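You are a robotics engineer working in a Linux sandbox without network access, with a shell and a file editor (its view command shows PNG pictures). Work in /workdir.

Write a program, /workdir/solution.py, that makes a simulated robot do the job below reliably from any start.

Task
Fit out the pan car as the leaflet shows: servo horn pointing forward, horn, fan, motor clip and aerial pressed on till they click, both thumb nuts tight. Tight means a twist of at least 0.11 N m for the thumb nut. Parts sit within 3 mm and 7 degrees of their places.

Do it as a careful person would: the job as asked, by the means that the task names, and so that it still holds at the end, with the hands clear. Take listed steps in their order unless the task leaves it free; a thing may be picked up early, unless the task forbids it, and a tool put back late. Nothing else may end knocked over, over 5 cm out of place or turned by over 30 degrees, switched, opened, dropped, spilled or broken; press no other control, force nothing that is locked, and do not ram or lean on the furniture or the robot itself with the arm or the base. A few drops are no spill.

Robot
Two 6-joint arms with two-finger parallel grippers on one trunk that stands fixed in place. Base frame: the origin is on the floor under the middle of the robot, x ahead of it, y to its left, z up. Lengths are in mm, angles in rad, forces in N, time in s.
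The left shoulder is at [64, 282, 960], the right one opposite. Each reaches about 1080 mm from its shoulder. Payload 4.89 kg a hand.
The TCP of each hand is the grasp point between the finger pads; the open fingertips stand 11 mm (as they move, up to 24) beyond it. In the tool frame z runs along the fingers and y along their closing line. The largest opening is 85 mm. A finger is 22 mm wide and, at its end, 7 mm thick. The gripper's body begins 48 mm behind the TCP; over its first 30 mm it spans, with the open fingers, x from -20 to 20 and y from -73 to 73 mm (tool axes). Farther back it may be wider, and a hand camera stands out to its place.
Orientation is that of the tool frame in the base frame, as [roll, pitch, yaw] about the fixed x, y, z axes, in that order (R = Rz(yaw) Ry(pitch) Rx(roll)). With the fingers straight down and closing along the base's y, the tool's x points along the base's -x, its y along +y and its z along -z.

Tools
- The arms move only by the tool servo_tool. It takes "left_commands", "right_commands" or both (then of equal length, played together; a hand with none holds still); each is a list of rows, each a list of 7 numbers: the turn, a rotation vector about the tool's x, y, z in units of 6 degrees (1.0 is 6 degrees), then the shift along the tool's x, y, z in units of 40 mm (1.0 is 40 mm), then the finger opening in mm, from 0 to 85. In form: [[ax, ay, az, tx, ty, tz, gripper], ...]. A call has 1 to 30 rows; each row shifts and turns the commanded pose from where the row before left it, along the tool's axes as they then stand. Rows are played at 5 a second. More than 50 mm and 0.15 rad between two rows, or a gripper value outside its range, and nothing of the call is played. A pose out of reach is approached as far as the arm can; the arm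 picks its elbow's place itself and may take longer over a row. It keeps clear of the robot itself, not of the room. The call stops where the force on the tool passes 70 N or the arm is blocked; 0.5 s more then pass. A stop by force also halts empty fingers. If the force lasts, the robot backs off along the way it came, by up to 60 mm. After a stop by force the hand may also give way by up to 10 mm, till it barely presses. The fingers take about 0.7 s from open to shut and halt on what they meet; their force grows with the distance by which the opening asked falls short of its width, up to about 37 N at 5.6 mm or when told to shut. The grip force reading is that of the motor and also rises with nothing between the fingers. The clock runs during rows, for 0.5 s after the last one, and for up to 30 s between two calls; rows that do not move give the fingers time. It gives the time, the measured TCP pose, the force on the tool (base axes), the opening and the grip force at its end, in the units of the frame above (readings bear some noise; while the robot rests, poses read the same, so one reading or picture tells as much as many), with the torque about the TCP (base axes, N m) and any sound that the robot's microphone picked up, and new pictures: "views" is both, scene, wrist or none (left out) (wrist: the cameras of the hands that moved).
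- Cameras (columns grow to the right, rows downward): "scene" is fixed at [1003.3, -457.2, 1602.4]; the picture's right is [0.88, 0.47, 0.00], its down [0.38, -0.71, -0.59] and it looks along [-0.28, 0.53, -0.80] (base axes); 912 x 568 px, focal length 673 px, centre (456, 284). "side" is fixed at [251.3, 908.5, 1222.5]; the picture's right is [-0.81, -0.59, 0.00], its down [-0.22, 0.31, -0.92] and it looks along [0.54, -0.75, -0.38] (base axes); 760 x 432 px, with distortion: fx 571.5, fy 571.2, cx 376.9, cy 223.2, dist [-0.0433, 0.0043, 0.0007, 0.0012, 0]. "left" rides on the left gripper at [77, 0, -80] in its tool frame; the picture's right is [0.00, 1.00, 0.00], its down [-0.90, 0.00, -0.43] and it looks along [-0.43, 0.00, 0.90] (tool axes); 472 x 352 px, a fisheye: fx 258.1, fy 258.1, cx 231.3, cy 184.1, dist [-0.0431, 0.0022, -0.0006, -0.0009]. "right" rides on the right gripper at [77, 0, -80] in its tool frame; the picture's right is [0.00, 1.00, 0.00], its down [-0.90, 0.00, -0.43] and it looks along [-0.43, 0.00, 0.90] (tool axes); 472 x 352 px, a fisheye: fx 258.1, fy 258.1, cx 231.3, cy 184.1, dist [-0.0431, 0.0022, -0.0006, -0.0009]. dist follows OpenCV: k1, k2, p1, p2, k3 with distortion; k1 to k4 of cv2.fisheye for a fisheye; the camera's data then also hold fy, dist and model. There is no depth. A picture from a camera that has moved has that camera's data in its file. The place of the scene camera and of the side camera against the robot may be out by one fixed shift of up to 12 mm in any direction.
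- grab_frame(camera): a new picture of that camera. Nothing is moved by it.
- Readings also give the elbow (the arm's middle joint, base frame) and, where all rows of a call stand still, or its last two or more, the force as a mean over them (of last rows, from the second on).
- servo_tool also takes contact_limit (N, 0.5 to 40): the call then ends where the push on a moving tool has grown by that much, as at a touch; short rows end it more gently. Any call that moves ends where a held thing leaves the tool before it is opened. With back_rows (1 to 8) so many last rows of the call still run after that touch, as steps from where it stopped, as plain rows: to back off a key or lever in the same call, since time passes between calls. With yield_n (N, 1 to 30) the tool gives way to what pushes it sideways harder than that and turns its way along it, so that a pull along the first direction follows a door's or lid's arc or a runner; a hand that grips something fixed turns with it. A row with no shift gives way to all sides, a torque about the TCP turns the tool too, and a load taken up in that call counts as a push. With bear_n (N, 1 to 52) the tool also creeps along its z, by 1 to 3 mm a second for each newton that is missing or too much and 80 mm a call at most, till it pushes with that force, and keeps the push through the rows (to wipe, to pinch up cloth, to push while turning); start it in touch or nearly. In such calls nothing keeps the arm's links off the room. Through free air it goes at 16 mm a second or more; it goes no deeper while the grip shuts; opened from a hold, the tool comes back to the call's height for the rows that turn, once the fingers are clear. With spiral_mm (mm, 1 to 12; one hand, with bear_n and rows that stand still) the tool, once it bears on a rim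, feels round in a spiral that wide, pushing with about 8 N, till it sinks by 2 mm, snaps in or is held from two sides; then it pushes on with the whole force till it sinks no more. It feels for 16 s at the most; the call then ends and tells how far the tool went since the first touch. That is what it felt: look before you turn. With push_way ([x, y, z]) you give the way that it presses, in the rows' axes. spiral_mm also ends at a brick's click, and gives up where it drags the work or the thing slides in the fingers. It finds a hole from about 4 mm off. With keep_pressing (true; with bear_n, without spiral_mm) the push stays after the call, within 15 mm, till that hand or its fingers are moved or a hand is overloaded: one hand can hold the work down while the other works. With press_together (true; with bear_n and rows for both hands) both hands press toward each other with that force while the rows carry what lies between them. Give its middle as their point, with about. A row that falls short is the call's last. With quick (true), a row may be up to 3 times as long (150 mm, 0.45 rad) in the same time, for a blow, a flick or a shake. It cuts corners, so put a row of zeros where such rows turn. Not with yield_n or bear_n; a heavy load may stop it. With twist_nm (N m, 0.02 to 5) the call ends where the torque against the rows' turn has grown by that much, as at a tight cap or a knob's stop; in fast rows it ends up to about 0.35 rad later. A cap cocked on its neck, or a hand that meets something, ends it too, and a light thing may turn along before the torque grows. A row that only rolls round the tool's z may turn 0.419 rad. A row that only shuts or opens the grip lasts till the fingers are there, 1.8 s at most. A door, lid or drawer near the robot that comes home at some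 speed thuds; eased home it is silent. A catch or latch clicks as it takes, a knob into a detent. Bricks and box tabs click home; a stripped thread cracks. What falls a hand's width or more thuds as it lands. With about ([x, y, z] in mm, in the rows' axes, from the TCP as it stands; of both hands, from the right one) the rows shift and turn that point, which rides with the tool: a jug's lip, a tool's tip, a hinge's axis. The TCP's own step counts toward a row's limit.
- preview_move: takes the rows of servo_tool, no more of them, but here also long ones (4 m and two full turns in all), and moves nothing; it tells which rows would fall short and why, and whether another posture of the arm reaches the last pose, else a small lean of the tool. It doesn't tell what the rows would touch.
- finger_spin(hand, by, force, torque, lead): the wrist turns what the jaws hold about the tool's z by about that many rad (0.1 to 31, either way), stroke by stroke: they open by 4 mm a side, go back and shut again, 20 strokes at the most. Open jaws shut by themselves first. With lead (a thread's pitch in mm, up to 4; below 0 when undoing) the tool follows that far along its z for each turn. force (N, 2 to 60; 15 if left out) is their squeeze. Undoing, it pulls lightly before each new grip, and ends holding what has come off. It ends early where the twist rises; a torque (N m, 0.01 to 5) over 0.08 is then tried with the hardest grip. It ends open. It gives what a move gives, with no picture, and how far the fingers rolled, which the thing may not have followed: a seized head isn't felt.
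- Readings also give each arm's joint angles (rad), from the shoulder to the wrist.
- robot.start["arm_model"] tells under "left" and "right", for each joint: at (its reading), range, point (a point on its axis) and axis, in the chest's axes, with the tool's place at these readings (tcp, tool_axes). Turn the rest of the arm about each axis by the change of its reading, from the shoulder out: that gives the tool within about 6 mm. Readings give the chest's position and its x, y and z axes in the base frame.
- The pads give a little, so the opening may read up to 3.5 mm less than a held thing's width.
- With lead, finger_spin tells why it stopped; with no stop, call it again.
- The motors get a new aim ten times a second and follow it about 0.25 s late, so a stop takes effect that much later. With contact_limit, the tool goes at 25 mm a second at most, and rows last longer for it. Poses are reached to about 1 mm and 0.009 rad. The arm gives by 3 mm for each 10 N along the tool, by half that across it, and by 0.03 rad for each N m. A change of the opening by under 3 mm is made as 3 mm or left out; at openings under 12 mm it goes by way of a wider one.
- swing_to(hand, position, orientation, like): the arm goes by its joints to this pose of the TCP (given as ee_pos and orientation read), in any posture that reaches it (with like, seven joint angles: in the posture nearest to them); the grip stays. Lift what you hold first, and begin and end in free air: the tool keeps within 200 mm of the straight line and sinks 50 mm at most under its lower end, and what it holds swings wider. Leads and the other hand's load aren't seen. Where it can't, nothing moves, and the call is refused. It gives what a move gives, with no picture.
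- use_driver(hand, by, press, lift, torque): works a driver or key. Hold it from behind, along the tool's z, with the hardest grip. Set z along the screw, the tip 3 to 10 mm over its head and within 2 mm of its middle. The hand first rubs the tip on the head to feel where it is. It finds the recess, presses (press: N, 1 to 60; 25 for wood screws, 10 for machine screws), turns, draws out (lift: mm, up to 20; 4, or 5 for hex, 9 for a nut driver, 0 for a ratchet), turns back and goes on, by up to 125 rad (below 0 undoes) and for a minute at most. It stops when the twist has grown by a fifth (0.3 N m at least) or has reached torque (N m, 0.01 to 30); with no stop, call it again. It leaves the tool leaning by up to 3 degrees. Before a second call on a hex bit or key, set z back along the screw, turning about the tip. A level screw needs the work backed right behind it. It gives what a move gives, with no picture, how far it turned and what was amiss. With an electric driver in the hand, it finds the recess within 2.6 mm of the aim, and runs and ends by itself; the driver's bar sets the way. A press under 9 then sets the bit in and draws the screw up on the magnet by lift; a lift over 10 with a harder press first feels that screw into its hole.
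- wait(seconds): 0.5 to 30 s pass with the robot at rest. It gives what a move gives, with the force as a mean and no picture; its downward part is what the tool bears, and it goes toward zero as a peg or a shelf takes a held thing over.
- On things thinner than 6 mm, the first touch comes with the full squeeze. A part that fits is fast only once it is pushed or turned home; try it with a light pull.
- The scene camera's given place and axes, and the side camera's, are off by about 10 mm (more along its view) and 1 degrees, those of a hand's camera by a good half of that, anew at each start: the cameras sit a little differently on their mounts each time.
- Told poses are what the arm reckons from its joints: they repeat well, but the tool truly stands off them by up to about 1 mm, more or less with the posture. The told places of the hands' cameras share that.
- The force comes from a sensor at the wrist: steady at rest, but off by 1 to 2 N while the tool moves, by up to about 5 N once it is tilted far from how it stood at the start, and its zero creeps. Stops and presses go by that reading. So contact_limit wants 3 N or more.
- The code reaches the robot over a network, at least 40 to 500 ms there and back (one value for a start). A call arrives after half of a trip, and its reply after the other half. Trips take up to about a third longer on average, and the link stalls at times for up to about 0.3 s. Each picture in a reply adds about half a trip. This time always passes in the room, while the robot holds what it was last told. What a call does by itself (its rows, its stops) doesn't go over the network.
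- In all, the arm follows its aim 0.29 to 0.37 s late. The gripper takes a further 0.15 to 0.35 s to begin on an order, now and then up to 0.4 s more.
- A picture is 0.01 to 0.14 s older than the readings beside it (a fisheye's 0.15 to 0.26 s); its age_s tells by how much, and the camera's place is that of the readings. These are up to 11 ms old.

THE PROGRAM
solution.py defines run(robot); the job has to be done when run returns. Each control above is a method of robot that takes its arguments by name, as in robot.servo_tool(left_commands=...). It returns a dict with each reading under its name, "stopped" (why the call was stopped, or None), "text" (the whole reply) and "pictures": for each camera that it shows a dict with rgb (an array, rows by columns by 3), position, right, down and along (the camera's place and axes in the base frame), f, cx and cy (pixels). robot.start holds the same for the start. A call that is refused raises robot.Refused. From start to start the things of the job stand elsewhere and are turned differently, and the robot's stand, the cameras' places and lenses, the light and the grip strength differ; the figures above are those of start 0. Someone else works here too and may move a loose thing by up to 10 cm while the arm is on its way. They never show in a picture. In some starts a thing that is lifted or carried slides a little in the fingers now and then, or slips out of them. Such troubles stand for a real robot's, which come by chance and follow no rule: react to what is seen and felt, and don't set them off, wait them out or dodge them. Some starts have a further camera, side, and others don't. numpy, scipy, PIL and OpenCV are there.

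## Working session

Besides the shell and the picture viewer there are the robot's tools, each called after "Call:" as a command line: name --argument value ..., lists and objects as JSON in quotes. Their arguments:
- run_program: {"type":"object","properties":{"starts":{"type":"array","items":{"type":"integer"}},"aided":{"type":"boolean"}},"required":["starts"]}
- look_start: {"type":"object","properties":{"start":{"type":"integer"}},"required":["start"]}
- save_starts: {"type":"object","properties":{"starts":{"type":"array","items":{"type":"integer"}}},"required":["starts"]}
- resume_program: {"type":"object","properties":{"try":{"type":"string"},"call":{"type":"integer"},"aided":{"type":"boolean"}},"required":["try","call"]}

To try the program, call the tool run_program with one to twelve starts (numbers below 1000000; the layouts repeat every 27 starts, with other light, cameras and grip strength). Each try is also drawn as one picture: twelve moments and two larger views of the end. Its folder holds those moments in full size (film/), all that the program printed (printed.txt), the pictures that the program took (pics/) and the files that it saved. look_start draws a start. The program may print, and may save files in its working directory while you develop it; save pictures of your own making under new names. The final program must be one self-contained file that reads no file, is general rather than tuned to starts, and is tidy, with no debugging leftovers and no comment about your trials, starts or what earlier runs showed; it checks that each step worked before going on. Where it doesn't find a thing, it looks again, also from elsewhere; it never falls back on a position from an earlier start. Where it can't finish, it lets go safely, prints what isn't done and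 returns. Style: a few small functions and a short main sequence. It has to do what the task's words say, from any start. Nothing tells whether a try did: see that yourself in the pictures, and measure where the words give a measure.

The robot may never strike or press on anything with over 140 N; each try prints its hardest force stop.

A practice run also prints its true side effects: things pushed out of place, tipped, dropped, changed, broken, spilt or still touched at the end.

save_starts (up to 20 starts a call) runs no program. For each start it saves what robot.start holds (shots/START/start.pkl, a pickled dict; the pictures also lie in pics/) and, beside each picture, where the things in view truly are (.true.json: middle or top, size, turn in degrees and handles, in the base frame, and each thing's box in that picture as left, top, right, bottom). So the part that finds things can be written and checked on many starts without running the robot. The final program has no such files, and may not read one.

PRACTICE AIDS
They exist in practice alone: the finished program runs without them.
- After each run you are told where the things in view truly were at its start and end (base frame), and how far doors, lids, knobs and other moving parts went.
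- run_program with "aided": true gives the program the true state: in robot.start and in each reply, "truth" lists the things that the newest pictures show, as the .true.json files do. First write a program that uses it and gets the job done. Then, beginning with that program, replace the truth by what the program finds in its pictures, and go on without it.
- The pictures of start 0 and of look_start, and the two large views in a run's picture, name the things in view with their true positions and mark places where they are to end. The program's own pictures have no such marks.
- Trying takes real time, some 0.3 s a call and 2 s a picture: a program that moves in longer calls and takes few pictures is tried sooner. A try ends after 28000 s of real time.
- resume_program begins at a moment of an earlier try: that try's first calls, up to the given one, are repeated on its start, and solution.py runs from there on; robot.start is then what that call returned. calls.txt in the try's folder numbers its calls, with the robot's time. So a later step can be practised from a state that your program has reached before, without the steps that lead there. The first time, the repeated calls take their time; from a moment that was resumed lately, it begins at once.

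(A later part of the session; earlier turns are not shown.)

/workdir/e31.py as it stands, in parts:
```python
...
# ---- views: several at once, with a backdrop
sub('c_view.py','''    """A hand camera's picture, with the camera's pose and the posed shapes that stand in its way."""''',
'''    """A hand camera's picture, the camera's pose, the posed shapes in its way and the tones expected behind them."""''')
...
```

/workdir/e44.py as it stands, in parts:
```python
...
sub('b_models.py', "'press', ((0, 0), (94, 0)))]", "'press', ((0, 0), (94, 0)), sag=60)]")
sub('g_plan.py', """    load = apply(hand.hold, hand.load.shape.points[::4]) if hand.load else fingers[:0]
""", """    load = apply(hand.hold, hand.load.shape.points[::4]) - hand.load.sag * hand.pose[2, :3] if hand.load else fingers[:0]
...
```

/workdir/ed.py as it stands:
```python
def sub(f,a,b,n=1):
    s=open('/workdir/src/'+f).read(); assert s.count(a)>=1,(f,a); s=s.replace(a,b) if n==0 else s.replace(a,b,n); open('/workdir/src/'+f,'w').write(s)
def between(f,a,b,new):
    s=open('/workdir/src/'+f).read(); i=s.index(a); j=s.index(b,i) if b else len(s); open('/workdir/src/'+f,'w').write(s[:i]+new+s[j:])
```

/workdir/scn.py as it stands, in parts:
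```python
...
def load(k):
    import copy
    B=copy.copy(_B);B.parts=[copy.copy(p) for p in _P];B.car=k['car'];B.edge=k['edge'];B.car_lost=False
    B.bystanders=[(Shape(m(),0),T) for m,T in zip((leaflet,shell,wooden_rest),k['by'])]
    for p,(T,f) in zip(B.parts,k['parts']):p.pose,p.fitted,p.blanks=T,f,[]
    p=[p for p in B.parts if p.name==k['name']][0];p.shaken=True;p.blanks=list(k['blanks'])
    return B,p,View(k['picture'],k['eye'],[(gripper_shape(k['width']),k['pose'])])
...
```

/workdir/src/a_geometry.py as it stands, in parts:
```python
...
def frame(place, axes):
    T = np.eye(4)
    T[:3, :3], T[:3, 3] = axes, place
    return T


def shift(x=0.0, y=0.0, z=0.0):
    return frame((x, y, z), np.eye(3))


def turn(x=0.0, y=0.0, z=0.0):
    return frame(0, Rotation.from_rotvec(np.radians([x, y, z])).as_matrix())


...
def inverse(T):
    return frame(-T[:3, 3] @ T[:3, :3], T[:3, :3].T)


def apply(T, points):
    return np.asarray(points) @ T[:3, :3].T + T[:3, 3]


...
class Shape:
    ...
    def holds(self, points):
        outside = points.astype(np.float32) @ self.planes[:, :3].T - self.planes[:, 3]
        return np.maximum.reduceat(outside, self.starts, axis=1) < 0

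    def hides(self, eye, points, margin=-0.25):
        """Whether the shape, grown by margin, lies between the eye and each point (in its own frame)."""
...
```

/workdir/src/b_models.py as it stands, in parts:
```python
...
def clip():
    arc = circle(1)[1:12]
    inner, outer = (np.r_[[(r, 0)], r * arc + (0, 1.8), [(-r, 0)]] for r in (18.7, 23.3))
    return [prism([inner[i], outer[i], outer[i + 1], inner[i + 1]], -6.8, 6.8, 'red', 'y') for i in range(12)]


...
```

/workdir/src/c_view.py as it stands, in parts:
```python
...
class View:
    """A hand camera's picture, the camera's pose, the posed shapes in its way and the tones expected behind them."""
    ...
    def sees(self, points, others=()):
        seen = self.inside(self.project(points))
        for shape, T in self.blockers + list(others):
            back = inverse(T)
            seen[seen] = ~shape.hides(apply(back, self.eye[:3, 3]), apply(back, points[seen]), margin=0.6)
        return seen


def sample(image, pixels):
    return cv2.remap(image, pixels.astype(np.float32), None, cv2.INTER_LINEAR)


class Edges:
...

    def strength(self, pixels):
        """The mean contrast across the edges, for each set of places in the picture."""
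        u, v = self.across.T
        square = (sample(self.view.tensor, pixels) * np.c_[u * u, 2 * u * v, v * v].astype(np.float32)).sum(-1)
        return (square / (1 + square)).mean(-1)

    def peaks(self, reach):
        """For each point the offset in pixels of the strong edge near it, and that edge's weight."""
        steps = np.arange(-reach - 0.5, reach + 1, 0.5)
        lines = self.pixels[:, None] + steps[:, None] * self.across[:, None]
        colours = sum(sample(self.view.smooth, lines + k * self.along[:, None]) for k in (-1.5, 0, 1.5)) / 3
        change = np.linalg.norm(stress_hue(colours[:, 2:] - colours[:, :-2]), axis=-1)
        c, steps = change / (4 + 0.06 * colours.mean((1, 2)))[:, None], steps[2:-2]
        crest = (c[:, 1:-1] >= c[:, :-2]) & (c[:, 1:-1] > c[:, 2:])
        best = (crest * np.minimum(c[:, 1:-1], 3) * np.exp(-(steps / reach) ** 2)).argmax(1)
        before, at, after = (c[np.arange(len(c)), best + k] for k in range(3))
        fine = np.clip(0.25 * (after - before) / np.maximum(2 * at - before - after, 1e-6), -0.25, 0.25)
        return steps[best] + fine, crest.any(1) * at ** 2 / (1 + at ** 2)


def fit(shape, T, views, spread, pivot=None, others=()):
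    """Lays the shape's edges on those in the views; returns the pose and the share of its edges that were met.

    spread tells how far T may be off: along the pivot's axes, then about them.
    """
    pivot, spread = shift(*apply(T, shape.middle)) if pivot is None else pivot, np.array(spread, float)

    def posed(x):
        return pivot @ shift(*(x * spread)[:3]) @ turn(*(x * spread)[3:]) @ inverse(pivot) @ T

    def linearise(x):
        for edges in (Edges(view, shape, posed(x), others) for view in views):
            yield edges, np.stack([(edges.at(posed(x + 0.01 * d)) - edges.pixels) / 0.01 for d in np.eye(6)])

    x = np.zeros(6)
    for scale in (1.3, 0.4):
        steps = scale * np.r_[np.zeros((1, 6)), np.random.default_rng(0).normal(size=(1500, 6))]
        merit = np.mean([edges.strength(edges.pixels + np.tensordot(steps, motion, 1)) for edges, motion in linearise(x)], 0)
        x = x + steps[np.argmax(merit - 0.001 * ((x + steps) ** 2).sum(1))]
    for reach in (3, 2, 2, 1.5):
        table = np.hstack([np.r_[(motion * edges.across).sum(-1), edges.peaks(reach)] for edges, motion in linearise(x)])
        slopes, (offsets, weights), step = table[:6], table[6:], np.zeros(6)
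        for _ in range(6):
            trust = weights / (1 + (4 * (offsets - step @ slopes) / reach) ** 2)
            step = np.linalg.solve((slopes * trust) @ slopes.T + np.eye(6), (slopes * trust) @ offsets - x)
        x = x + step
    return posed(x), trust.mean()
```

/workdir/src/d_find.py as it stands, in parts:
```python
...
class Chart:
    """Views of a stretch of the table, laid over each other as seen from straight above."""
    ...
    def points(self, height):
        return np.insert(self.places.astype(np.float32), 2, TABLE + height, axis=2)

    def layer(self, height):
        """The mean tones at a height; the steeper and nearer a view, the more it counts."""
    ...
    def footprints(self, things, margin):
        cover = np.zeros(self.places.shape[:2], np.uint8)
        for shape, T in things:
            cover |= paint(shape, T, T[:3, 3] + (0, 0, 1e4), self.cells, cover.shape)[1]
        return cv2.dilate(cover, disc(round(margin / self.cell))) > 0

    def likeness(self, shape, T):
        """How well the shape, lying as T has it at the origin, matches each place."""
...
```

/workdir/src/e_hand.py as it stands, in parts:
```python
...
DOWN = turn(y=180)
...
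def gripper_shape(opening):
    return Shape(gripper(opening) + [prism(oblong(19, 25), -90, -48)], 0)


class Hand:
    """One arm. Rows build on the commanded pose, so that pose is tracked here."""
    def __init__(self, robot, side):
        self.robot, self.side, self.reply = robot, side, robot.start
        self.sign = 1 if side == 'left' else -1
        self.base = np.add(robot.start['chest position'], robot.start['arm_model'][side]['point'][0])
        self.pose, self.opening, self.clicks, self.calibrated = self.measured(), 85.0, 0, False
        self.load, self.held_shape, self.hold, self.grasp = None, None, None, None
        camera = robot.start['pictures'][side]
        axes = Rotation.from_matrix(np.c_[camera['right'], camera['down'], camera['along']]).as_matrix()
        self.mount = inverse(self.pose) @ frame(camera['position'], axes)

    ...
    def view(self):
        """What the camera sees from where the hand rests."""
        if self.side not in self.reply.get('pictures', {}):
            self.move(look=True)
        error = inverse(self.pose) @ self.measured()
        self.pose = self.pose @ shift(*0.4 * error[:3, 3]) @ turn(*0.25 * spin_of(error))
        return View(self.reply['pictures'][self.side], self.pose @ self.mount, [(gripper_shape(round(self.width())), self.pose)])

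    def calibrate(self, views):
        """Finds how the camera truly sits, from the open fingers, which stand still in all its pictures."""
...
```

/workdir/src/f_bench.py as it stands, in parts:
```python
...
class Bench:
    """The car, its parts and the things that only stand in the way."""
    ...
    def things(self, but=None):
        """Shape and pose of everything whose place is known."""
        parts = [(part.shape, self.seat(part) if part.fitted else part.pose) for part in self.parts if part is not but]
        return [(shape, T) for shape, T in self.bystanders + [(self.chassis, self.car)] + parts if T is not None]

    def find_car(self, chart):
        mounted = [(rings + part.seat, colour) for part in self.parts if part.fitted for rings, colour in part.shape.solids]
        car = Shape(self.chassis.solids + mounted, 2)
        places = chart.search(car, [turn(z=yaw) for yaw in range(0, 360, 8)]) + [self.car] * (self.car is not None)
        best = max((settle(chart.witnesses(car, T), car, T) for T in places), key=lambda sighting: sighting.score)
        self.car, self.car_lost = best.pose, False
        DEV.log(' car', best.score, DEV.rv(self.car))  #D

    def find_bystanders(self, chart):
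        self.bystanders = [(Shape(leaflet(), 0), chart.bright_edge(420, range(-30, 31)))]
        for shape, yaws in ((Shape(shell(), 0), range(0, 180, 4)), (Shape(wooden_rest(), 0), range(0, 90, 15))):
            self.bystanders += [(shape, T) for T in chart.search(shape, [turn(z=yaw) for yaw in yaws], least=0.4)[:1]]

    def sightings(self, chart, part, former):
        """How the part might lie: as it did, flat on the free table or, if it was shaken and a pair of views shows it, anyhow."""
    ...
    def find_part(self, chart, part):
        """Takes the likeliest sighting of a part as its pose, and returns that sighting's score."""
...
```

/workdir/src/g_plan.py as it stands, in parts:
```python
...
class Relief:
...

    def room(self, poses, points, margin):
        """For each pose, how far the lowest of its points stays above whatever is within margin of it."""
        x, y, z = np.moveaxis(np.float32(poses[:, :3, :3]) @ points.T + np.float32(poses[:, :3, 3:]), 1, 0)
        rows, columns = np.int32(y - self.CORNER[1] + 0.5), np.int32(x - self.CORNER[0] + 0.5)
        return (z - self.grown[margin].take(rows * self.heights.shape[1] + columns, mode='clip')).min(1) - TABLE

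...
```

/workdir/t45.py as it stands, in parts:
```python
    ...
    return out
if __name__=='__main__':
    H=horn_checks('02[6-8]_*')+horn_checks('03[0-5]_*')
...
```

View /workdir/runs/041_start2018/film.png

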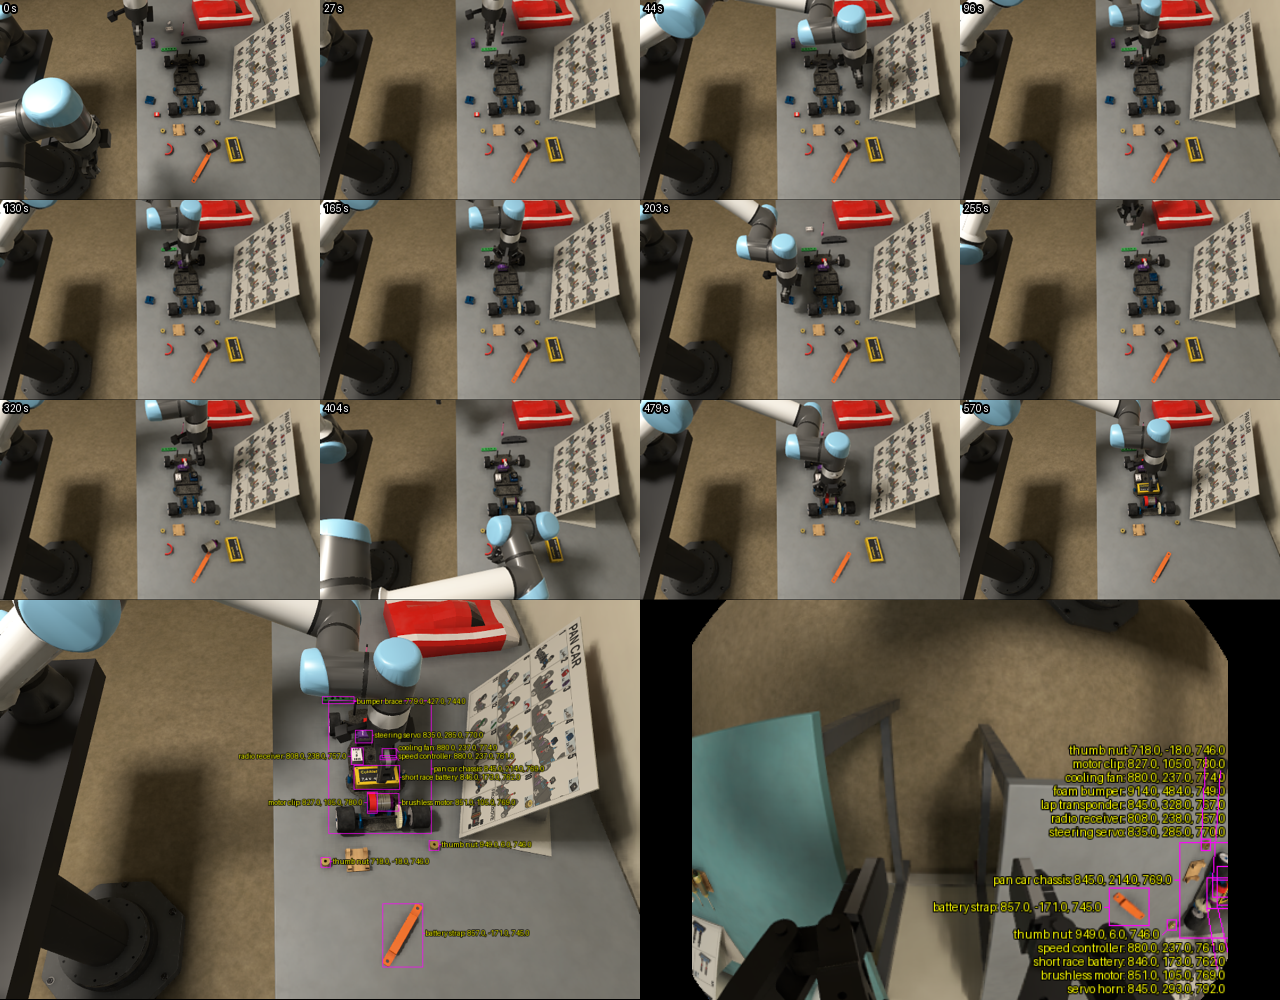

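```bash
cd /workdir && cat src/d_find.py; sed -n 1,161p src/a_geometry.py
```

```text
# ---------------------------------------------------------------- finding things

def tones(rgb):
    """Brightness and two hues, on a scale where exposure and colour cast are mere offsets."""
    mix = np.array([[0.25, 0.25, 0.25], [0.9, -0.9, 0], [0.45, 0.45, -0.9]], np.float32)
    return np.log(np.asarray(rgb, np.float32) + 25) @ mix.T


PAINTS = {name: tones(rgb) for name, rgb in dict(
    table=(120, 120, 120), grey=(150, 145, 135), white=(205, 202, 202), black=(52, 51, 51), carbon=(82, 78, 74),
    hole=(10, 10, 10),
    red=(190, 55, 52), purple=(108, 62, 138), blue=(12, 68, 108), yellow=(215, 185, 70), brass=(220, 190, 120),
    orange=(210, 112, 58), green=(75, 168, 92), pink=(195, 78, 132), wood=(205, 165, 115), cream=(175, 168, 138)).items()}


def paint(shape, T, eye, project, size):
    """Draws a posed shape as seen from the eye: its tones against the table's, and where it covers."""
    image, cover = np.zeros((*size, 3), np.float32), np.zeros(size, np.uint8)
    eye_height = (eye - T[:3, 3]) @ T[:3, 2]

    def order(solid):
        corners = apply(T, solid[0])
        top = (solid[0] if T[2, 2] > 0.98 else corners)[..., 2].max()
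        return round(top, 1), not np.ptp(solid[0][..., 2]), -np.linalg.norm(corners.mean((0, 1)) - eye)

    for rings, colour in sorted(shape.solids, key=order):
        pixels, flat = np.int32(np.round(16 * project(apply(T, rings)))), (rings[0] == rings[1]).all()
        if not flat or (eye_height > shape.high[2] if rings[0, 0, 2] else eye_height < 0):
            outline = [pixels[0] if flat else cv2.convexHull(pixels.reshape(-1, 2))]
            cv2.fillPoly(image, outline, (PAINTS[colour] - PAINTS['table']).tolist(), shift=4)
            cv2.fillPoly(cover, outline, 1, shift=4)
    return image, cover


def disc(radius):
    return cv2.getStructuringElement(cv2.MORPH_ELLIPSE, (2 * radius + 1,) * 2)


@lru_cache(32)
def open_field(view):
    """The pixels of a view that lie in the picture's circle and off the hand."""
    size = view.rgb.shape[:2]
    field = view.inside(np.dstack(np.meshgrid(np.arange(size[1]), np.arange(size[0]))), 2)
    for shape, T in view.blockers:
        field &= cv2.dilate(paint(shape, T, view.eye[:3, 3], view.project, size)[1], disc(5)) == 0
    return field.astype(np.float32)


def expect(view, things):
    """Draws the known things on the view's backdrop."""
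    for shape, T in things:
        image, cover = paint(shape, T, view.eye[:3, 3], view.project, view.rgb.shape[:2])
        view.backdrop[cover > 0] = image[cover > 0]


def agreement(view, shape, T):
    """How well the colours in a view suit the shape at T."""
    image, cover = paint(shape, T, view.eye[:3, 3], view.project, view.rgb.shape[:2])
    window = cv2.dilate(cover, disc(5)) * open_field(view) > 0
    if not cover[window].any():
        return 0
    drawn = cv2.blur(image - view.backdrop * cover[..., None], (2, 2))[window]
    seen = tones(view.smooth[window]) - view.backdrop[window]
    drawn, seen = drawn - drawn.mean(0), seen - seen.mean(0)
    energy = (drawn ** 2).sum()
    return max((drawn * seen).sum() / np.sqrt(energy * ((seen ** 2).sum() + 0.1 * energy) + 1e-9), 0)


def clues(view, shape):
    """For each pixel, how clearly it departs from the backdrop towards one of the shape's colours."""
    def pull(backdrop, colour):
        change, aim = (seen - backdrop) * weights, (PAINTS[colour] - PAINTS['table'] - backdrop) * weights
        full = np.linalg.norm(aim, axis=-1) + 1e-6
        along = (change * aim).sum(-1) / full
        return np.minimum(along, full) - 0.4 * full - 0.7 * np.sqrt(abs((change ** 2).sum(-1) - along ** 2))

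    seen, field, weights = tones(view.smooth), open_field(view), np.ones(view.rgb.shape, np.float32)
    seen -= np.median((seen - view.backdrop)[field > 0], axis=0)
    shade = cv2.medianBlur(cv2.resize((seen - view.backdrop)[..., 0] * field, None, fx=1 / 16, fy=1 / 16), 5)
    seen[..., 0] -= cv2.resize(shade, field.shape[::-1])
    weights[..., 0] = 0.6 * (cv2.blur(view.backdrop[..., 0], (7, 7)) > -0.4)
    backdrops = [np.roll(view.backdrop, step, (0, 1)) for step in ((0, 0), (2, 2), (2, -2), (-2, 2), (-2, -2))]
    pulls = [np.min([pull(backdrop, colour) for backdrop in backdrops], 0) for colour in {colour for _, colour in shape.solids}]
    return field * (np.max(pulls, 0) - 0.01).clip(-0.08, 0.15)


def silhouettes(view, shape, poses):
    """For each pose, the pixels that the shape covers."""
    pixels = np.int32(16 * view.project(shape.corners @ poses[:, :3, :3].swapaxes(1, 2) + poses[:, None, :3, 3]))
    for outlines in zip(*np.split(pixels, np.cumsum([2 * rings.shape[1] for rings, _ in shape.solids[:-1]], dtype=int), axis=1)):
        cover = np.zeros(view.rgb.shape[:2], np.uint8)
        for outline in outlines:
            cv2.fillConvexPoly(cover, cv2.convexHull(outline), 1, shift=4)
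        yield cover


def tumbled(views, shape, places):
    """A few poses, turned anyhow, in which the shape covers what the backdrops don't explain; places are those to try."""
    def merits(poses):
        return sum(np.array([cv2.mean(clue, cover)[0] * cv2.countNonZero(cover) for cover in silhouettes(view, shape, poses)])
                   for view, clue in zip(views, maps))

    def stirred(poses, scale):
        swings, steps = scale * chance.normal(size=(2, len(poses), 3)) * chance.exponential(size=(2, len(poses), 1))
        moved = poses.copy()
        moved[:, :3, :3] = Rotation.from_rotvec(0.6 * swings).as_matrix() @ poses[:, :3, :3]
        pivots = chance.choice(shape.corners, (len(poses), 2)).mean(1)
        moved[:, :3, 3] += ((poses - moved)[:, :3, :3] @ pivots[..., None])[..., 0] + 5 * steps
        return moved

    maps, chance = [clues(view, shape) for view in views], np.random.default_rng(0)
    for attempt in range(3):
        odds = np.min([sample(cv2.blur(clue, (9, 9)), view.project(places)) for view, clue in zip(views, maps)], 0).ravel()
        seeds = places.reshape(-1, 3)[chance.choice(np.argsort(-odds)[:100], 1500)]
        poses = np.array([frame(seed, R) @ shift(*-chance.choice(shape.corners, 4).mean(0))
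                          for seed, R in zip(seeds, Rotation.from_quat(chance.normal(size=(1500, 4))).as_matrix())])
        for scale in np.geomspace(1.2, 0.1, 14):
            best = poses[np.argsort(-merits(poses))[:20]]
            poses = np.r_[best, stirred(np.repeat(best, 15, axis=0), scale)]
        for view, clue in zip(views, maps):
            clue[cv2.dilate(next(silhouettes(view, shape, best)), disc(4)) > 0] = -0.01
        quarter_turns = Rotation.create_group('O').as_matrix()
        alike = [best[0] @ shift(*shape.middle) @ frame(0, R) @ shift(*-shape.middle) for R in quarter_turns]
        yield from sorted(alike, key=lambda T: -sum(agreement(view, shape, T) for view in views))[:3 - attempt]


@dataclass
class Sighting:
    """A pose, how well it suits a view, and how much of the view's edges it explains."""
    pose: np.ndarray
    score: float = 0.0
    proof: float = 0.0


def settle(views, shape, T, others=(), free=False):
    """The sighting of a shape that lies close to T; unless it is free, its height and lean stay as they are."""
    swing, sightings = min(6, 300 / np.linalg.norm(shape.high - shape.middle)), [Sighting(T)]
    for play in (2.5, 0.8):
        spread = np.array((play, play, play, swing, swing, swing) if free else (play, play, 0.01, 0.01, 0.01, swing))
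        with suppress(Trouble):
            pose, _ = fit(shape, T, views, spread, others=others)
            pose, met = fit(shape, pose, views, np.minimum(spread, (0.8, 0.8, 1, 3, 3, swing / 3)), others=others)
            suits = np.mean([agreement(view, shape, pose) * view.sees(apply(pose, shape.points)).mean() for view in views])
            count = np.mean([len(Edges(view, shape, pose, others).points) for view in views])
            sightings.append(Sighting(pose, np.sqrt(met * suits), (met - 0.2) * count))
    return max(sightings, key=lambda sighting: sighting.score)


class Chart:
    """Views of a stretch of the table, laid over each other as seen from straight above."""

    def __init__(self, views, low, high, cell):
        self.views, self.low, self.cell = views, np.array(low, float), cell
        self.places = np.dstack(np.meshgrid(*(np.arange(a, b, cell) for a, b in zip(low, high))))
        self.fields, self.layers = [open_field(view) for view in views], {}
        ray = np.mean([view.eye[:3, 3] for view in views], 0) - (*self.places.mean((0, 1)), TABLE + 10)
        self.slant = ray / ray[2] if len(views) <= 2 else np.array([0, 0, 1.0])

    def points(self, height):
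        return np.insert(self.places.astype(np.float32), 2, TABLE + height, axis=2)

    def layer(self, height):
        """The mean tones at a height; the steeper and nearer a view, the more it counts."""
        if height not in self.layers:
            points, total, weight = self.points(height), 0, 1e-12
            for view, field in zip(self.views, self.fields):
                pixels, rays, shades = view.project(points), view.eye[:3, 3] - points, tones(view.smooth) - view.backdrop
                share = sample(cv2.blur(cv2.erode(field, disc(4)), (9, 9)), pixels) * unit(rays)[..., 2] ** 16
                total = total + share[..., None] * sample(shades - np.median(shades[field > 0], axis=0), pixels)
                weight = weight + share
            self.layers[height] = np.float32(total / weight[..., None])
        return self.layers[height]

    def witnesses(self, shape, T, others=()):
        """The view that shows a shape best; of a pair, both unless it is hidden in one."""
        corners = apply(T, shape.corners)
        if len(self.views) == 2:
            return [view for view in self.views if view.sees(corners, others).mean() > 0.25] or self.views
        return [max(self.views, key=lambda view: view.sees(corners).mean() / np.linalg.norm(view.eye[:3, 3] - corners.mean(0)))]

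    def cells(self, points):
        return (points[..., :2] - self.low) / self.cell

    def footprints(self, things, margin):
        cover = np.zeros(self.places.shape[:2], np.uint8)
        for shape, T in things:
            cover |= paint(shape, T, T[:3, 3] + (0, 0, 1e4), self.cells, cover.shape)[1]
        return cv2.dilate(cover, disc(round(margin / self.cell))) > 0

    def likeness(self, shape, T):
        """How well the shape, lying as T has it at the origin, matches each place."""
        corners = apply(T, shape.corners)
        height = 22 if 22 < corners[:, 2].max() < 50 else 10

        def flatten(points):
            return (points[..., :2] - (points[..., 2:] - height) * self.slant[:2]) / self.cell

        half = int(abs(flatten(corners)).max() * 1.1) + 6
        size = 2 * half + 1
        image, cover = paint(shape, T, 1e4 * self.slant, lambda points: 4 * (flatten(points) + half) + 1.5, (4 * size,) * 2)
        window = np.float32(cv2.dilate(cv2.resize(cover, (size, size)), disc(4 + half // 12)))
        image = cv2.resize(cv2.GaussianBlur(image, (0, 0), 3.6), (size, size))
        image = (image - image[window > 0].mean(0)) * window[..., None]
        layer, energy = self.layer(height), (image ** 2).sum()
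        product = sum(cv2.filter2D(layer[..., k], -1, image[..., k]) for k in range(3))
        sums = cv2.filter2D(np.dstack([layer, (layer ** 2).sum(-1)]), -1, window)
        variance = np.maximum(sums[..., 3] - (sums[..., :3] ** 2).sum(-1) / window.sum(), 0)
        return product / np.sqrt(energy * (variance + 0.1 * energy))

    def search(self, shape, poses, allowed=1, least=-1):
        """The few likeliest, clearly different poses of a shape."""
        scores, found = np.array([self.likeness(shape, T) * allowed for T in poses]), []
        for _ in range(5):
            index, *at = np.unravel_index(scores.argmax(), scores.shape)
            place = self.places[tuple(at)]
            found += [(scores.max(), shift(*place, TABLE) @ poses[index])]
            alike = np.array([gap(T, poses[index])[1] < 50 for T in poses])
            scores[alike[:, None, None] & (np.linalg.norm(self.places - place, axis=-1) < 25)] = 0
        return [T for score, T in found if score >= max(0.75 * found[0][0], least)]

    def bright_edge(self, length, yaws):
        """The pose of the likeliest straight edge with plain table before it and something brighter behind."""
        rise = np.gradient(self.layer(0)[..., 0], axis=1)
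        edge = np.tanh(30 * rise) - np.roll(cv2.blur(np.tanh(30 * abs(rise)), (9, 1)), 7, axis=1)
        half, scores = int(length / 2 / self.cell), []
        for yaw in yaws:
            ends = np.int32(np.round(apply(shift(half, half) @ turn(z=yaw), [(0, -half, 0), (0, half, 0)])[:, :2]))
            line = cv2.line(np.zeros((2 * half + 1,) * 2, np.float32), *map(tuple, ends.tolist()), 1)
            scores.append(cv2.filter2D(edge, -1, line, borderType=cv2.BORDER_CONSTANT) * (self.places[..., 0] > 950))
        best, *at = np.unravel_index(np.argmax(scores), np.shape(scores))
        return shift(*self.places[tuple(at)], TABLE) @ turn(z=yaws[best])
"""Fits out the pan car, step by step as its leaflet shows.

Every thing is described by a few solids. The hand cameras find the things by colour and then
measure them by fitting the solids' edges to the pictures. Lengths are in mm, angles in degrees,
poses are 4 x 4 matrices.
"""
import itertools
from contextlib import suppress
from dataclasses import dataclass, field, replace
from functools import lru_cache
from operator import itemgetter

import cv2
import numpy as np
from scipy.spatial.transform import Rotation

TABLE = 740.0
DECK = 8.8
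first = itemgetter(0)


class Trouble(Exception):
    """A step did not go as it should."""


# ---------------------------------------------------------------- poses and solids

def frame(place, axes):
    T = np.eye(4)
    T[:3, :3], T[:3, 3] = axes, place
    return T


def shift(x=0.0, y=0.0, z=0.0):
    return frame((x, y, z), np.eye(3))


def turn(x=0.0, y=0.0, z=0.0):
    return frame(0, Rotation.from_rotvec(np.radians([x, y, z])).as_matrix())


def spin_of(T):
    return np.degrees(Rotation.from_matrix(T[:3, :3]).as_rotvec())


def inverse(T):
    return frame(-T[:3, 3] @ T[:3, :3], T[:3, :3].T)


def apply(T, points):
    return np.asarray(points) @ T[:3, :3].T + T[:3, 3]


def unit(v):
    return v / (np.linalg.norm(v, axis=-1, keepdims=True) + 1e-12)


def heading(T):
    return np.degrees(np.arctan2(T[1, 0] - T[0, 1], T[0, 0] + T[1, 1]))


def gap(A, B):
    """Distance and angle between two poses."""
    return np.linalg.norm(A[:3, 3] - B[:3, 3]), np.linalg.norm(spin_of(inverse(A) @ B))


def prism(outline, low, high, colour='grey', along='z'):
    """A solid as its two end rings; the outline gives the two other coordinates in their order."""
    outline = np.asarray(outline, float)
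    return np.array([np.insert(outline, 'xyz'.index(along), end, axis=1) for end in (low, high)]), colour


def circle(r, a=0.0, b=0.0, sides=24):
    t = np.arange(sides) * 2 * np.pi / sides
    return np.c_[a + r * np.cos(t), b + r * np.sin(t)]


def oblong(half_a, half_b, a=0.0, b=0.0):
    return np.array([(1, 1), (-1, 1), (-1, -1), (1, -1)]) * (half_a, half_b) + (a, b)


def mirrored(half):
    return list(half) + [(a, -b) for a, b in half[::-1]]


def mark(outline, z, colour='black'):
    """A label or hole on a level face; at height 0 it faces down."""
    return prism(outline, z, z, colour)


class Shape:
    """A union of solids: knows its edges and what it hides."""

    def __init__(self, solids, spacing=1.5):
        self.solids = solids
        self.corners = np.concatenate([rings.reshape(-1, 3) for rings, _ in solids])
        self.low, self.high = self.corners.min(0), self.corners.max(0)
        self.middle = (self.low + self.high) / 2
        planes, edges, count, self.colours = [], [], 0, []
        for rings, colour in solids:
            n = rings.shape[1]
            area = unit(np.cross(rings[0], np.roll(rings[0], -1, 0)).sum(0))
            sides = unit(np.cross(np.roll(rings[0], -1, 0) - rings[0], area))
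            rise = rings[1, 0] - rings[0, 0]
            up = unit(rise) if rise.any() else np.array([0, 0, 1.0 if rings[0, 0, 2] else -1.0])
            for i in range(n):
                a, b = count + i, count + (i + 1) % n
                edges.append((a + n, b + n, up, sides[i] if rise.any() else up, colour))
                if rise.any():
                    edges += [(a, b, -up, sides[i], colour), (a, a + n, sides[i - 1], sides[i], colour)]
            if rise.any():
                normals, on = np.r_[sides, [-up, up]], np.r_[rings[0], rings[:, 0]]
                planes.append(np.c_[normals, (normals * on).sum(1)])
                self.colours.append(colour)
            count += 2 * n
        self.planes = np.concatenate(planes).astype(np.float32)
        self.starts = np.cumsum([0] + [len(p) for p in planes[:-1]])
        if spacing:
            self.sample_edges(edges, spacing)

    def sample_edges(self, edges, spacing):
        a, b, n1, n2, colours = (np.array(column) for column in zip(*edges))
        counts = np.ceil(np.linalg.norm(self.corners[b] - self.corners[a], axis=1) / spacing).astype(int)
        share = np.concatenate([(np.arange(c) + 0.5) / c for c in counts])[:, None]
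        a, b, n1, n2, colours = (np.repeat(v, counts, axis=0) for v in (a, b, n1, n2, colours))
        points = self.corners[a] * (1 - share) + self.corners[b] * share
        cosine = (n1 * n2).sum(1)
        alike = colours[:, None] == np.array(self.colours)
        filled = sum((self.holds(points + 0.3 * (i * n1 + j * n2)) & alike).any(1).astype(int)
                     for i in (-1, 1) for j in (-1, 1))
        painted = (cosine > 0.9999) & (abs(n1[:, 2]) > 0.9999)
        keep = painted | np.where(cosine < 0.8, (filled != 2) & (filled != 4), ~self.holds(points + 0.3 * n1).any(1))
        self.ends, self.share = (a[keep], b[keep]), share[keep]
        self.points, self.tangents = points[keep], unit(self.corners[b] - self.corners[a])[keep]
        self.faces, self.sharp = (n1[keep], n2[keep]), (painted | (cosine < 0.8))[keep]

    def holds(self, points):
        outside = points.astype(np.float32) @ self.planes[:, :3].T - self.planes[:, 3]
        return np.maximum.reduceat(outside, self.starts, axis=1) < 0

    def hides(self, eye, points, margin=-0.25):
        """Whether the shape, grown by margin, lies between the eye and each point (in its own frame)."""
        room = self.planes[:, 3] + margin - self.planes[:, :3] @ eye.astype(np.float32)
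        speed = (points - eye).astype(np.float32) @ self.planes[:, :3].T + np.float32(1e-7)
        t = room / speed
        enter = np.maximum.reduceat(np.where(speed < 0, t, 0), self.starts, axis=1)
        leave = np.minimum.reduceat(np.where(speed > 0, t, 1), self.starts, axis=1)
        return (enter < leave).any(1)

    def outline_from(self, eye):
        """Indices of the edge points that show from the eye (in the shape's frame)."""
        one, two = ((normals * (eye - self.points)).sum(1) > 0 for normals in self.faces)
        shown = np.flatnonzero((one | two) & (self.sharp | (one != two)))
        return shown[~self.hides(eye, self.points[shown])]


def lying(shape, R):
    """The pose in which the shape, turned by R, lies on the table's plane, centred on the origin."""
    corners = apply(R, shape.corners)
    x, y, _ = (corners.min(0) + corners.max(0)) / 2
    return shift(-x, -y, -corners[:, 2].min()) @ R
```

```bash
cd /workdir && export OMP_NUM_THREADS=1 && cat > e46.py <<'EOF'
from ed import *
sub('d_find.py', "@lru_cache(32)\ndef open_field", "@lru_cache(3)\ndef open_field")
sub('d_find.py', "        scores, found = np.array([self.likeness(shape, T) * allowed for T in poses]), []\n",
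"""        scores, found = np.empty((len(poses), *self.places.shape[:2]), np.float32), []
        for score, T in zip(scores, poses):
            score[:] = self.likeness(shape, T) * allowed
""")
sub('a_geometry.py', '''def prism(outline''', '''def in_batches(method):
    """Lets a method work through its first argument a few rows at a time, which keeps its arrays small."""
    def batched(self, rows, *arguments, **options):
        return np.concatenate([method(self, batch, *arguments, **options) for batch in np.array_split(rows, 1 + len(rows) // 200)])
    return batched


def prism(outline''')
sub('a_geometry.py', "    def holds(self, points):", "    @in_batches\n    def holds(self, points):")
sub('a_geometry.py', "    def hides(self, eye, points, margin=-0.25):", "    @in_batches\n    def hides(self, points, eye, margin=-0.25):")
sub('a_geometry.py', "self.hides(eye, self.points[shown])", "self.hides(self.points[shown], eye)")
sub('c_view.py', "shape.hides(apply(back, self.eye[:3, 3]), apply(back, points[seen]), margin=0.6)", "shape.hides(apply(back, points[seen]), apply(back, self.eye[:3, 3]), margin=0.6)")
sub('g_plan.py', "    def room(self", "    @in_batches\n    def room(self")
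EOF
python3 e46.py; grep -n "hides(\|\.room(" src/*.py | cut -c1-170; python3 t56.py
```

```text
src/a_geometry.py:150:    def hides(self, points, eye, margin=-0.25):
src/a_geometry.py:163:        return shown[~self.hides(self.points[shown], eye)]
src/c_view.py:37:            seen[seen] = ~shape.hides(apply(back, points[seen]), apply(back, self.eye[:3, 3]), margin=0.6)
src/g_plan.py:28:        return self.room(shift(z=TABLE)[None], np.float32(apply(T, shape.points) * (1, 1, 0)), 3)[0] < 0
src/g_plan.py:57:            able[able & tried] = relief.room(poses[able & tried], fingers, 1) > 1.2
src/g_plan.py:58:            able[able & tried] = relief.room(poses[able & tried], bulk, 3) > 3
src/g_plan.py:59:            cost[able & tried] += 6 * (relief.room(poses[able & tried], bulk, 9) < 4)
src/g_plan.py:61:            able[able] = relief.room(stand[able], np.float32(part.shape.points), 1) > -1
src/g_plan.py:136:        for start in starts[whole.room(starts, fingers, 3) > 1][:1]:
src/g_plan.py:138:            if (hand.reaches(np.r_[path, raised(path, HOVER)]).all() and relief.room(path, fingers, 1).min() > 1
src/g_plan.py:139:                    and relief.room(path, bulk, 3).min() > 3):
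src/g_plan.py:149:        if relief.room(path, np.float32(part.shape.points), 1).min() > -1 and path[-1][0, 3] > bench.edge + 20:
src/g_plan.py:167:            if not distance or loose.room(path[1:], outline, 9).min() > -3:
src/g_plan.py:180:        if relief.room(np.r_[steps, (steps[1:] + steps[:-1]) / 2], points, 9).min() > 12:
src/h_work.py:25:    while relief.room(hand.drawn_in(goal)[None], points, 9)[0] < 4:
imports (78, 78)
loaded (135, 137)
bench                        kept 7 peak 7 rss (140, 140) 1.5
views                        kept 68 peak 76 rss (183, 183) 0.2
charts                       kept 18 peak 28 rss (197, 205) 0.3
by                           kept 1 peak 25 rss (223, 223) 1.6
car                          kept 0 peak 210 rss (212, 433) 6.3
find servo                   kept 2 peak 56 rss (244, 433) 2.7
find motor clip              kept 2 peak 77 rss (247, 433) 4.6
find foam bumper             kept 1 peak 35 rss (247, 433) 2.8
find shaken horn             kept 0 peak 109 rss (247, 433) 8.5
plan motor                   kept 1 peak 22 rss (241, 433) 0.6
plan motor clip              kept 0 peak 46 rss (241, 433) 3.4
plan battery                 kept 0 peak 22 rss (241, 433) 1.7
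plan strap                   kept 0 peak 18 rss (241, 433) 1.0
plan awk strap               kept 2 peak 132 rss (213, 433) 9.1
```

```bash
cd /workdir && export OMP_NUM_THREADS=1 && cat > e47.py <<'EOF'
from ed import *
between('c_view.py', "    def strength(self, pixels):", "    def peaks(", '''    @in_batches
    def strength(self, steps, motion):
        """The mean contrast across the edges after each of the steps; motion tells how a step moves their pixels."""
        (u, v), pixels = self.across.T, self.pixels + np.tensordot(steps, motion, 1)
        square = (sample(self.view.tensor, pixels) * np.c_[u * u, 2 * u * v, v * v].astype(np.float32)).sum(-1)
        return (square / (1 + square)).mean(-1)

''')
sub('c_view.py', "edges.strength(edges.pixels + np.tensordot(steps, motion, 1))", "edges.strength(steps, motion)")
EOF
python3 e47.py; python3 t56.py; awk 'length>130' src/[a-i]_*.py | grep -v '#D$'; sed -n '/foam/,$p' runs/041_start2017/printed.txt
```

```text
imports (78, 78)
loaded (85, 137)
bench                        kept 7 peak 7 rss (103, 137) 1.6
views                        kept 68 peak 76 rss (180, 180) 0.2
charts                       kept 18 peak 28 rss (194, 202) 0.3
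by                           kept 1 peak 25 rss (221, 221) 1.7
car                          kept 0 peak 28 rss (233, 232) 6.1
find servo                   kept 2 peak 56 rss (242, 263) 3.0
find motor clip              kept 2 peak 77 rss (246, 288) 4.5
find foam bumper             kept 1 peak 35 rss (253, 288) 2.7
find shaken horn             kept 0 peak 109 rss (253, 338) 8.5
plan motor                   kept 1 peak 22 rss (200, 338) 0.6
plan motor clip              kept 0 peak 46 rss (200, 338) 3.4
plan battery                 kept 0 peak 22 rss (200, 338) 1.5
plan strap                   kept 0 peak 18 rss (200, 338) 0.9
plan awk strap               kept 2 peak 132 rss (200, 338) 7.1
        return np.concatenate([method(self, batch, *arguments, **options) for batch in np.array_split(rows, 1 + len(rows) // 200)])
foam bumper: no grasp reaches it
foam bumper: no grasp reaches it
brace: it slipped from the fingers
The car is fitted out.
```

View /workdir/runs/041_start2017/film.png

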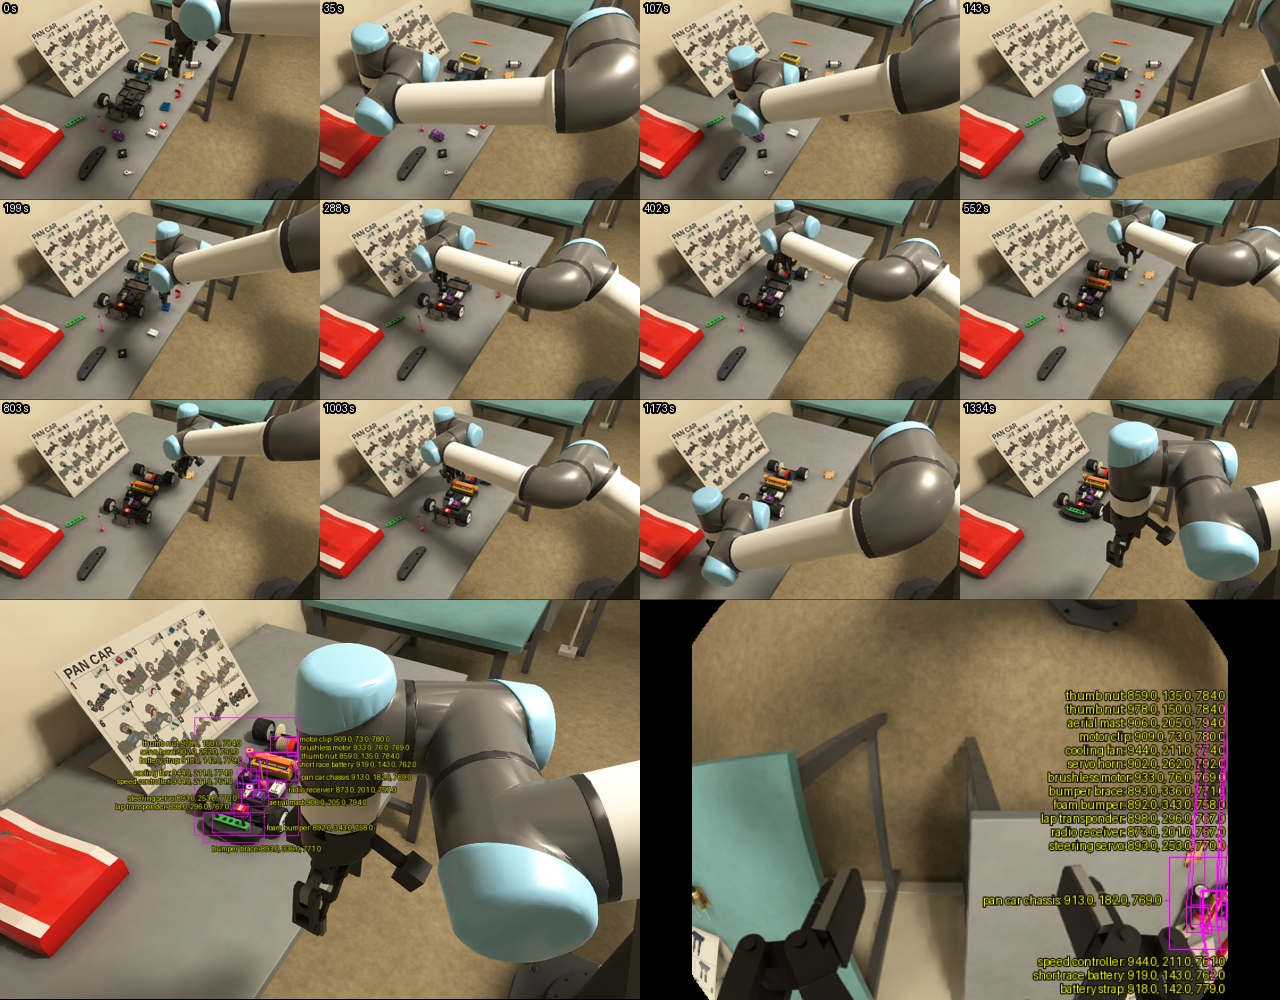

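```bash
cd /workdir && export OMP_NUM_THREADS=1 && python3 - <<'EOF'
from ed import *
sub('a_geometry.py', "        return np.concatenate([method(self, batch, *arguments, **options) for batch in np.array_split(rows, 1 + len(rows) // 200)])\n",
"        batches = np.array_split(rows, 1 + len(rows) // 200)\n        return np.concatenate([method(self, batch, *arguments, **options) for batch in batches])\n")
EOF
cat > t57.py <<'EOF'
from lib import *
import types,os
def pic(f):
    j=json.load(open(f[:-4]+'.json'));j['rgb']=cv2.imread(f)[:,:,::-1].copy();return j
def eye(c):return frame(c['position'],Rotation.from_matrix(np.c_[c['right'],c['down'],c['along']]).as_matrix())
def first_survey(d):
    views=[];mounts={}
    for side,lanes in (('right',(-260,-60)),('left',(120,320,520,700))):
        P=[T@DOWN for T in [shift(760,y,950)@turn(y=5) for y in lanes]+[shift(930,y,930)@turn(y=-15) for y in lanes[::-1]]]
        F=sorted(glob.glob(f'{d}/pics/*_{side}.png'))[1:1+len(P)];C=[pic(f) for f in F]
        told=inverse(P[0])@eye(C[0])
        me=types.SimpleNamespace(mount=told,side=side)
        seen=[View(c,eye(c),[(gripper_shape(85),eye(c)@inverse(told))]) for c in C]
        Hand.calibrate(me,seen);views+=seen
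    return views
if __name__=='__main__':
    DEV.log=lambda *a:print(*[round(float(v),2) if isinstance(v,(float,np.floating)) else v for v in a])
    d=sys.argv[1];views=first_survey(d);bench=Bench()
    coarse,fine=Chart(views,(590,-420),(1240,860),4),Chart(views,(590,-420),(1200,800),2)
    bench.find_bystanders(coarse);bench.find_car(coarse)
    for part in sorted(bench.parts,key=lambda part:(part.name=='foam bumper',-np.ptp(part.shape.corners))):bench.find_part(fine,part)
    foam_=bench.parts[12];others=bench.things(but=foam_)
    print([DEV.rv(T) for _,T in bench.bystanders])
    for s in bench.sightings(fine,foam_,[]):print(round(s.score,2),DEV.rv(s.pose))
    im=np.exp(fine.layer(10)[...,0]*4/3)*130;im=cv2.cvtColor(np.uint8(im.clip(0,255)),cv2.COLOR_GRAY2BGR)
    im[fine.footprints([(foam_.shape,foam_.pose)],0),2]=255
    cv2.imwrite('v/a.png',cv2.resize(im.swapaxes(0,1),None,fx=2,fy=2))
EOF
python3 t57.py runs/041_start2017 | tail -12
```

```text
 find horn [0.74] [1.]  [ 708.19  523.91  740.     -0.     -0.   -140.19]
 find fan [0.57] [1.]  [764.13 470.57 740.     0.    -0.    39.29]
 find transponder [0.65 0.64] [1. 1.]  [696.9  290.35 740.    -0.     0.   167.85]
 find left thumb nut [0.6  0.63] [1. 1.]  [838.98 -29.42 740.     0.     0.    11.92]
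 find right thumb nut [0.6] [1.]  [743.1   33.   740.    -0.     0.    -0.98]
 find foam bumper [0.2  0.33 0.3  0.2  0.2 ] [1. 1. 1. 1. 1.]  [1087.74  170.94  740.      0.     -0.    180.  ]
[array([1118.,  136.,  740.,    0.,    0.,    0.]), array([1190.,  620.,  740.,    0.,    0.,    4.]), array([742., -44., 740.,   0.,   0.,  15.])]
0.2 [1094.43  146.74  740.     -0.     -0.   -172.99]
0.33 [1087.74  170.94  740.      0.     -0.    180.  ]
0.3 [831.94 549.79 740.    -0.     0.     5.01]
0.2 [1088.68  147.71  740.     -0.     -0.      2.22]
0.2 [1100.35  119.37  740.     -0.     -0.    179.98]
```

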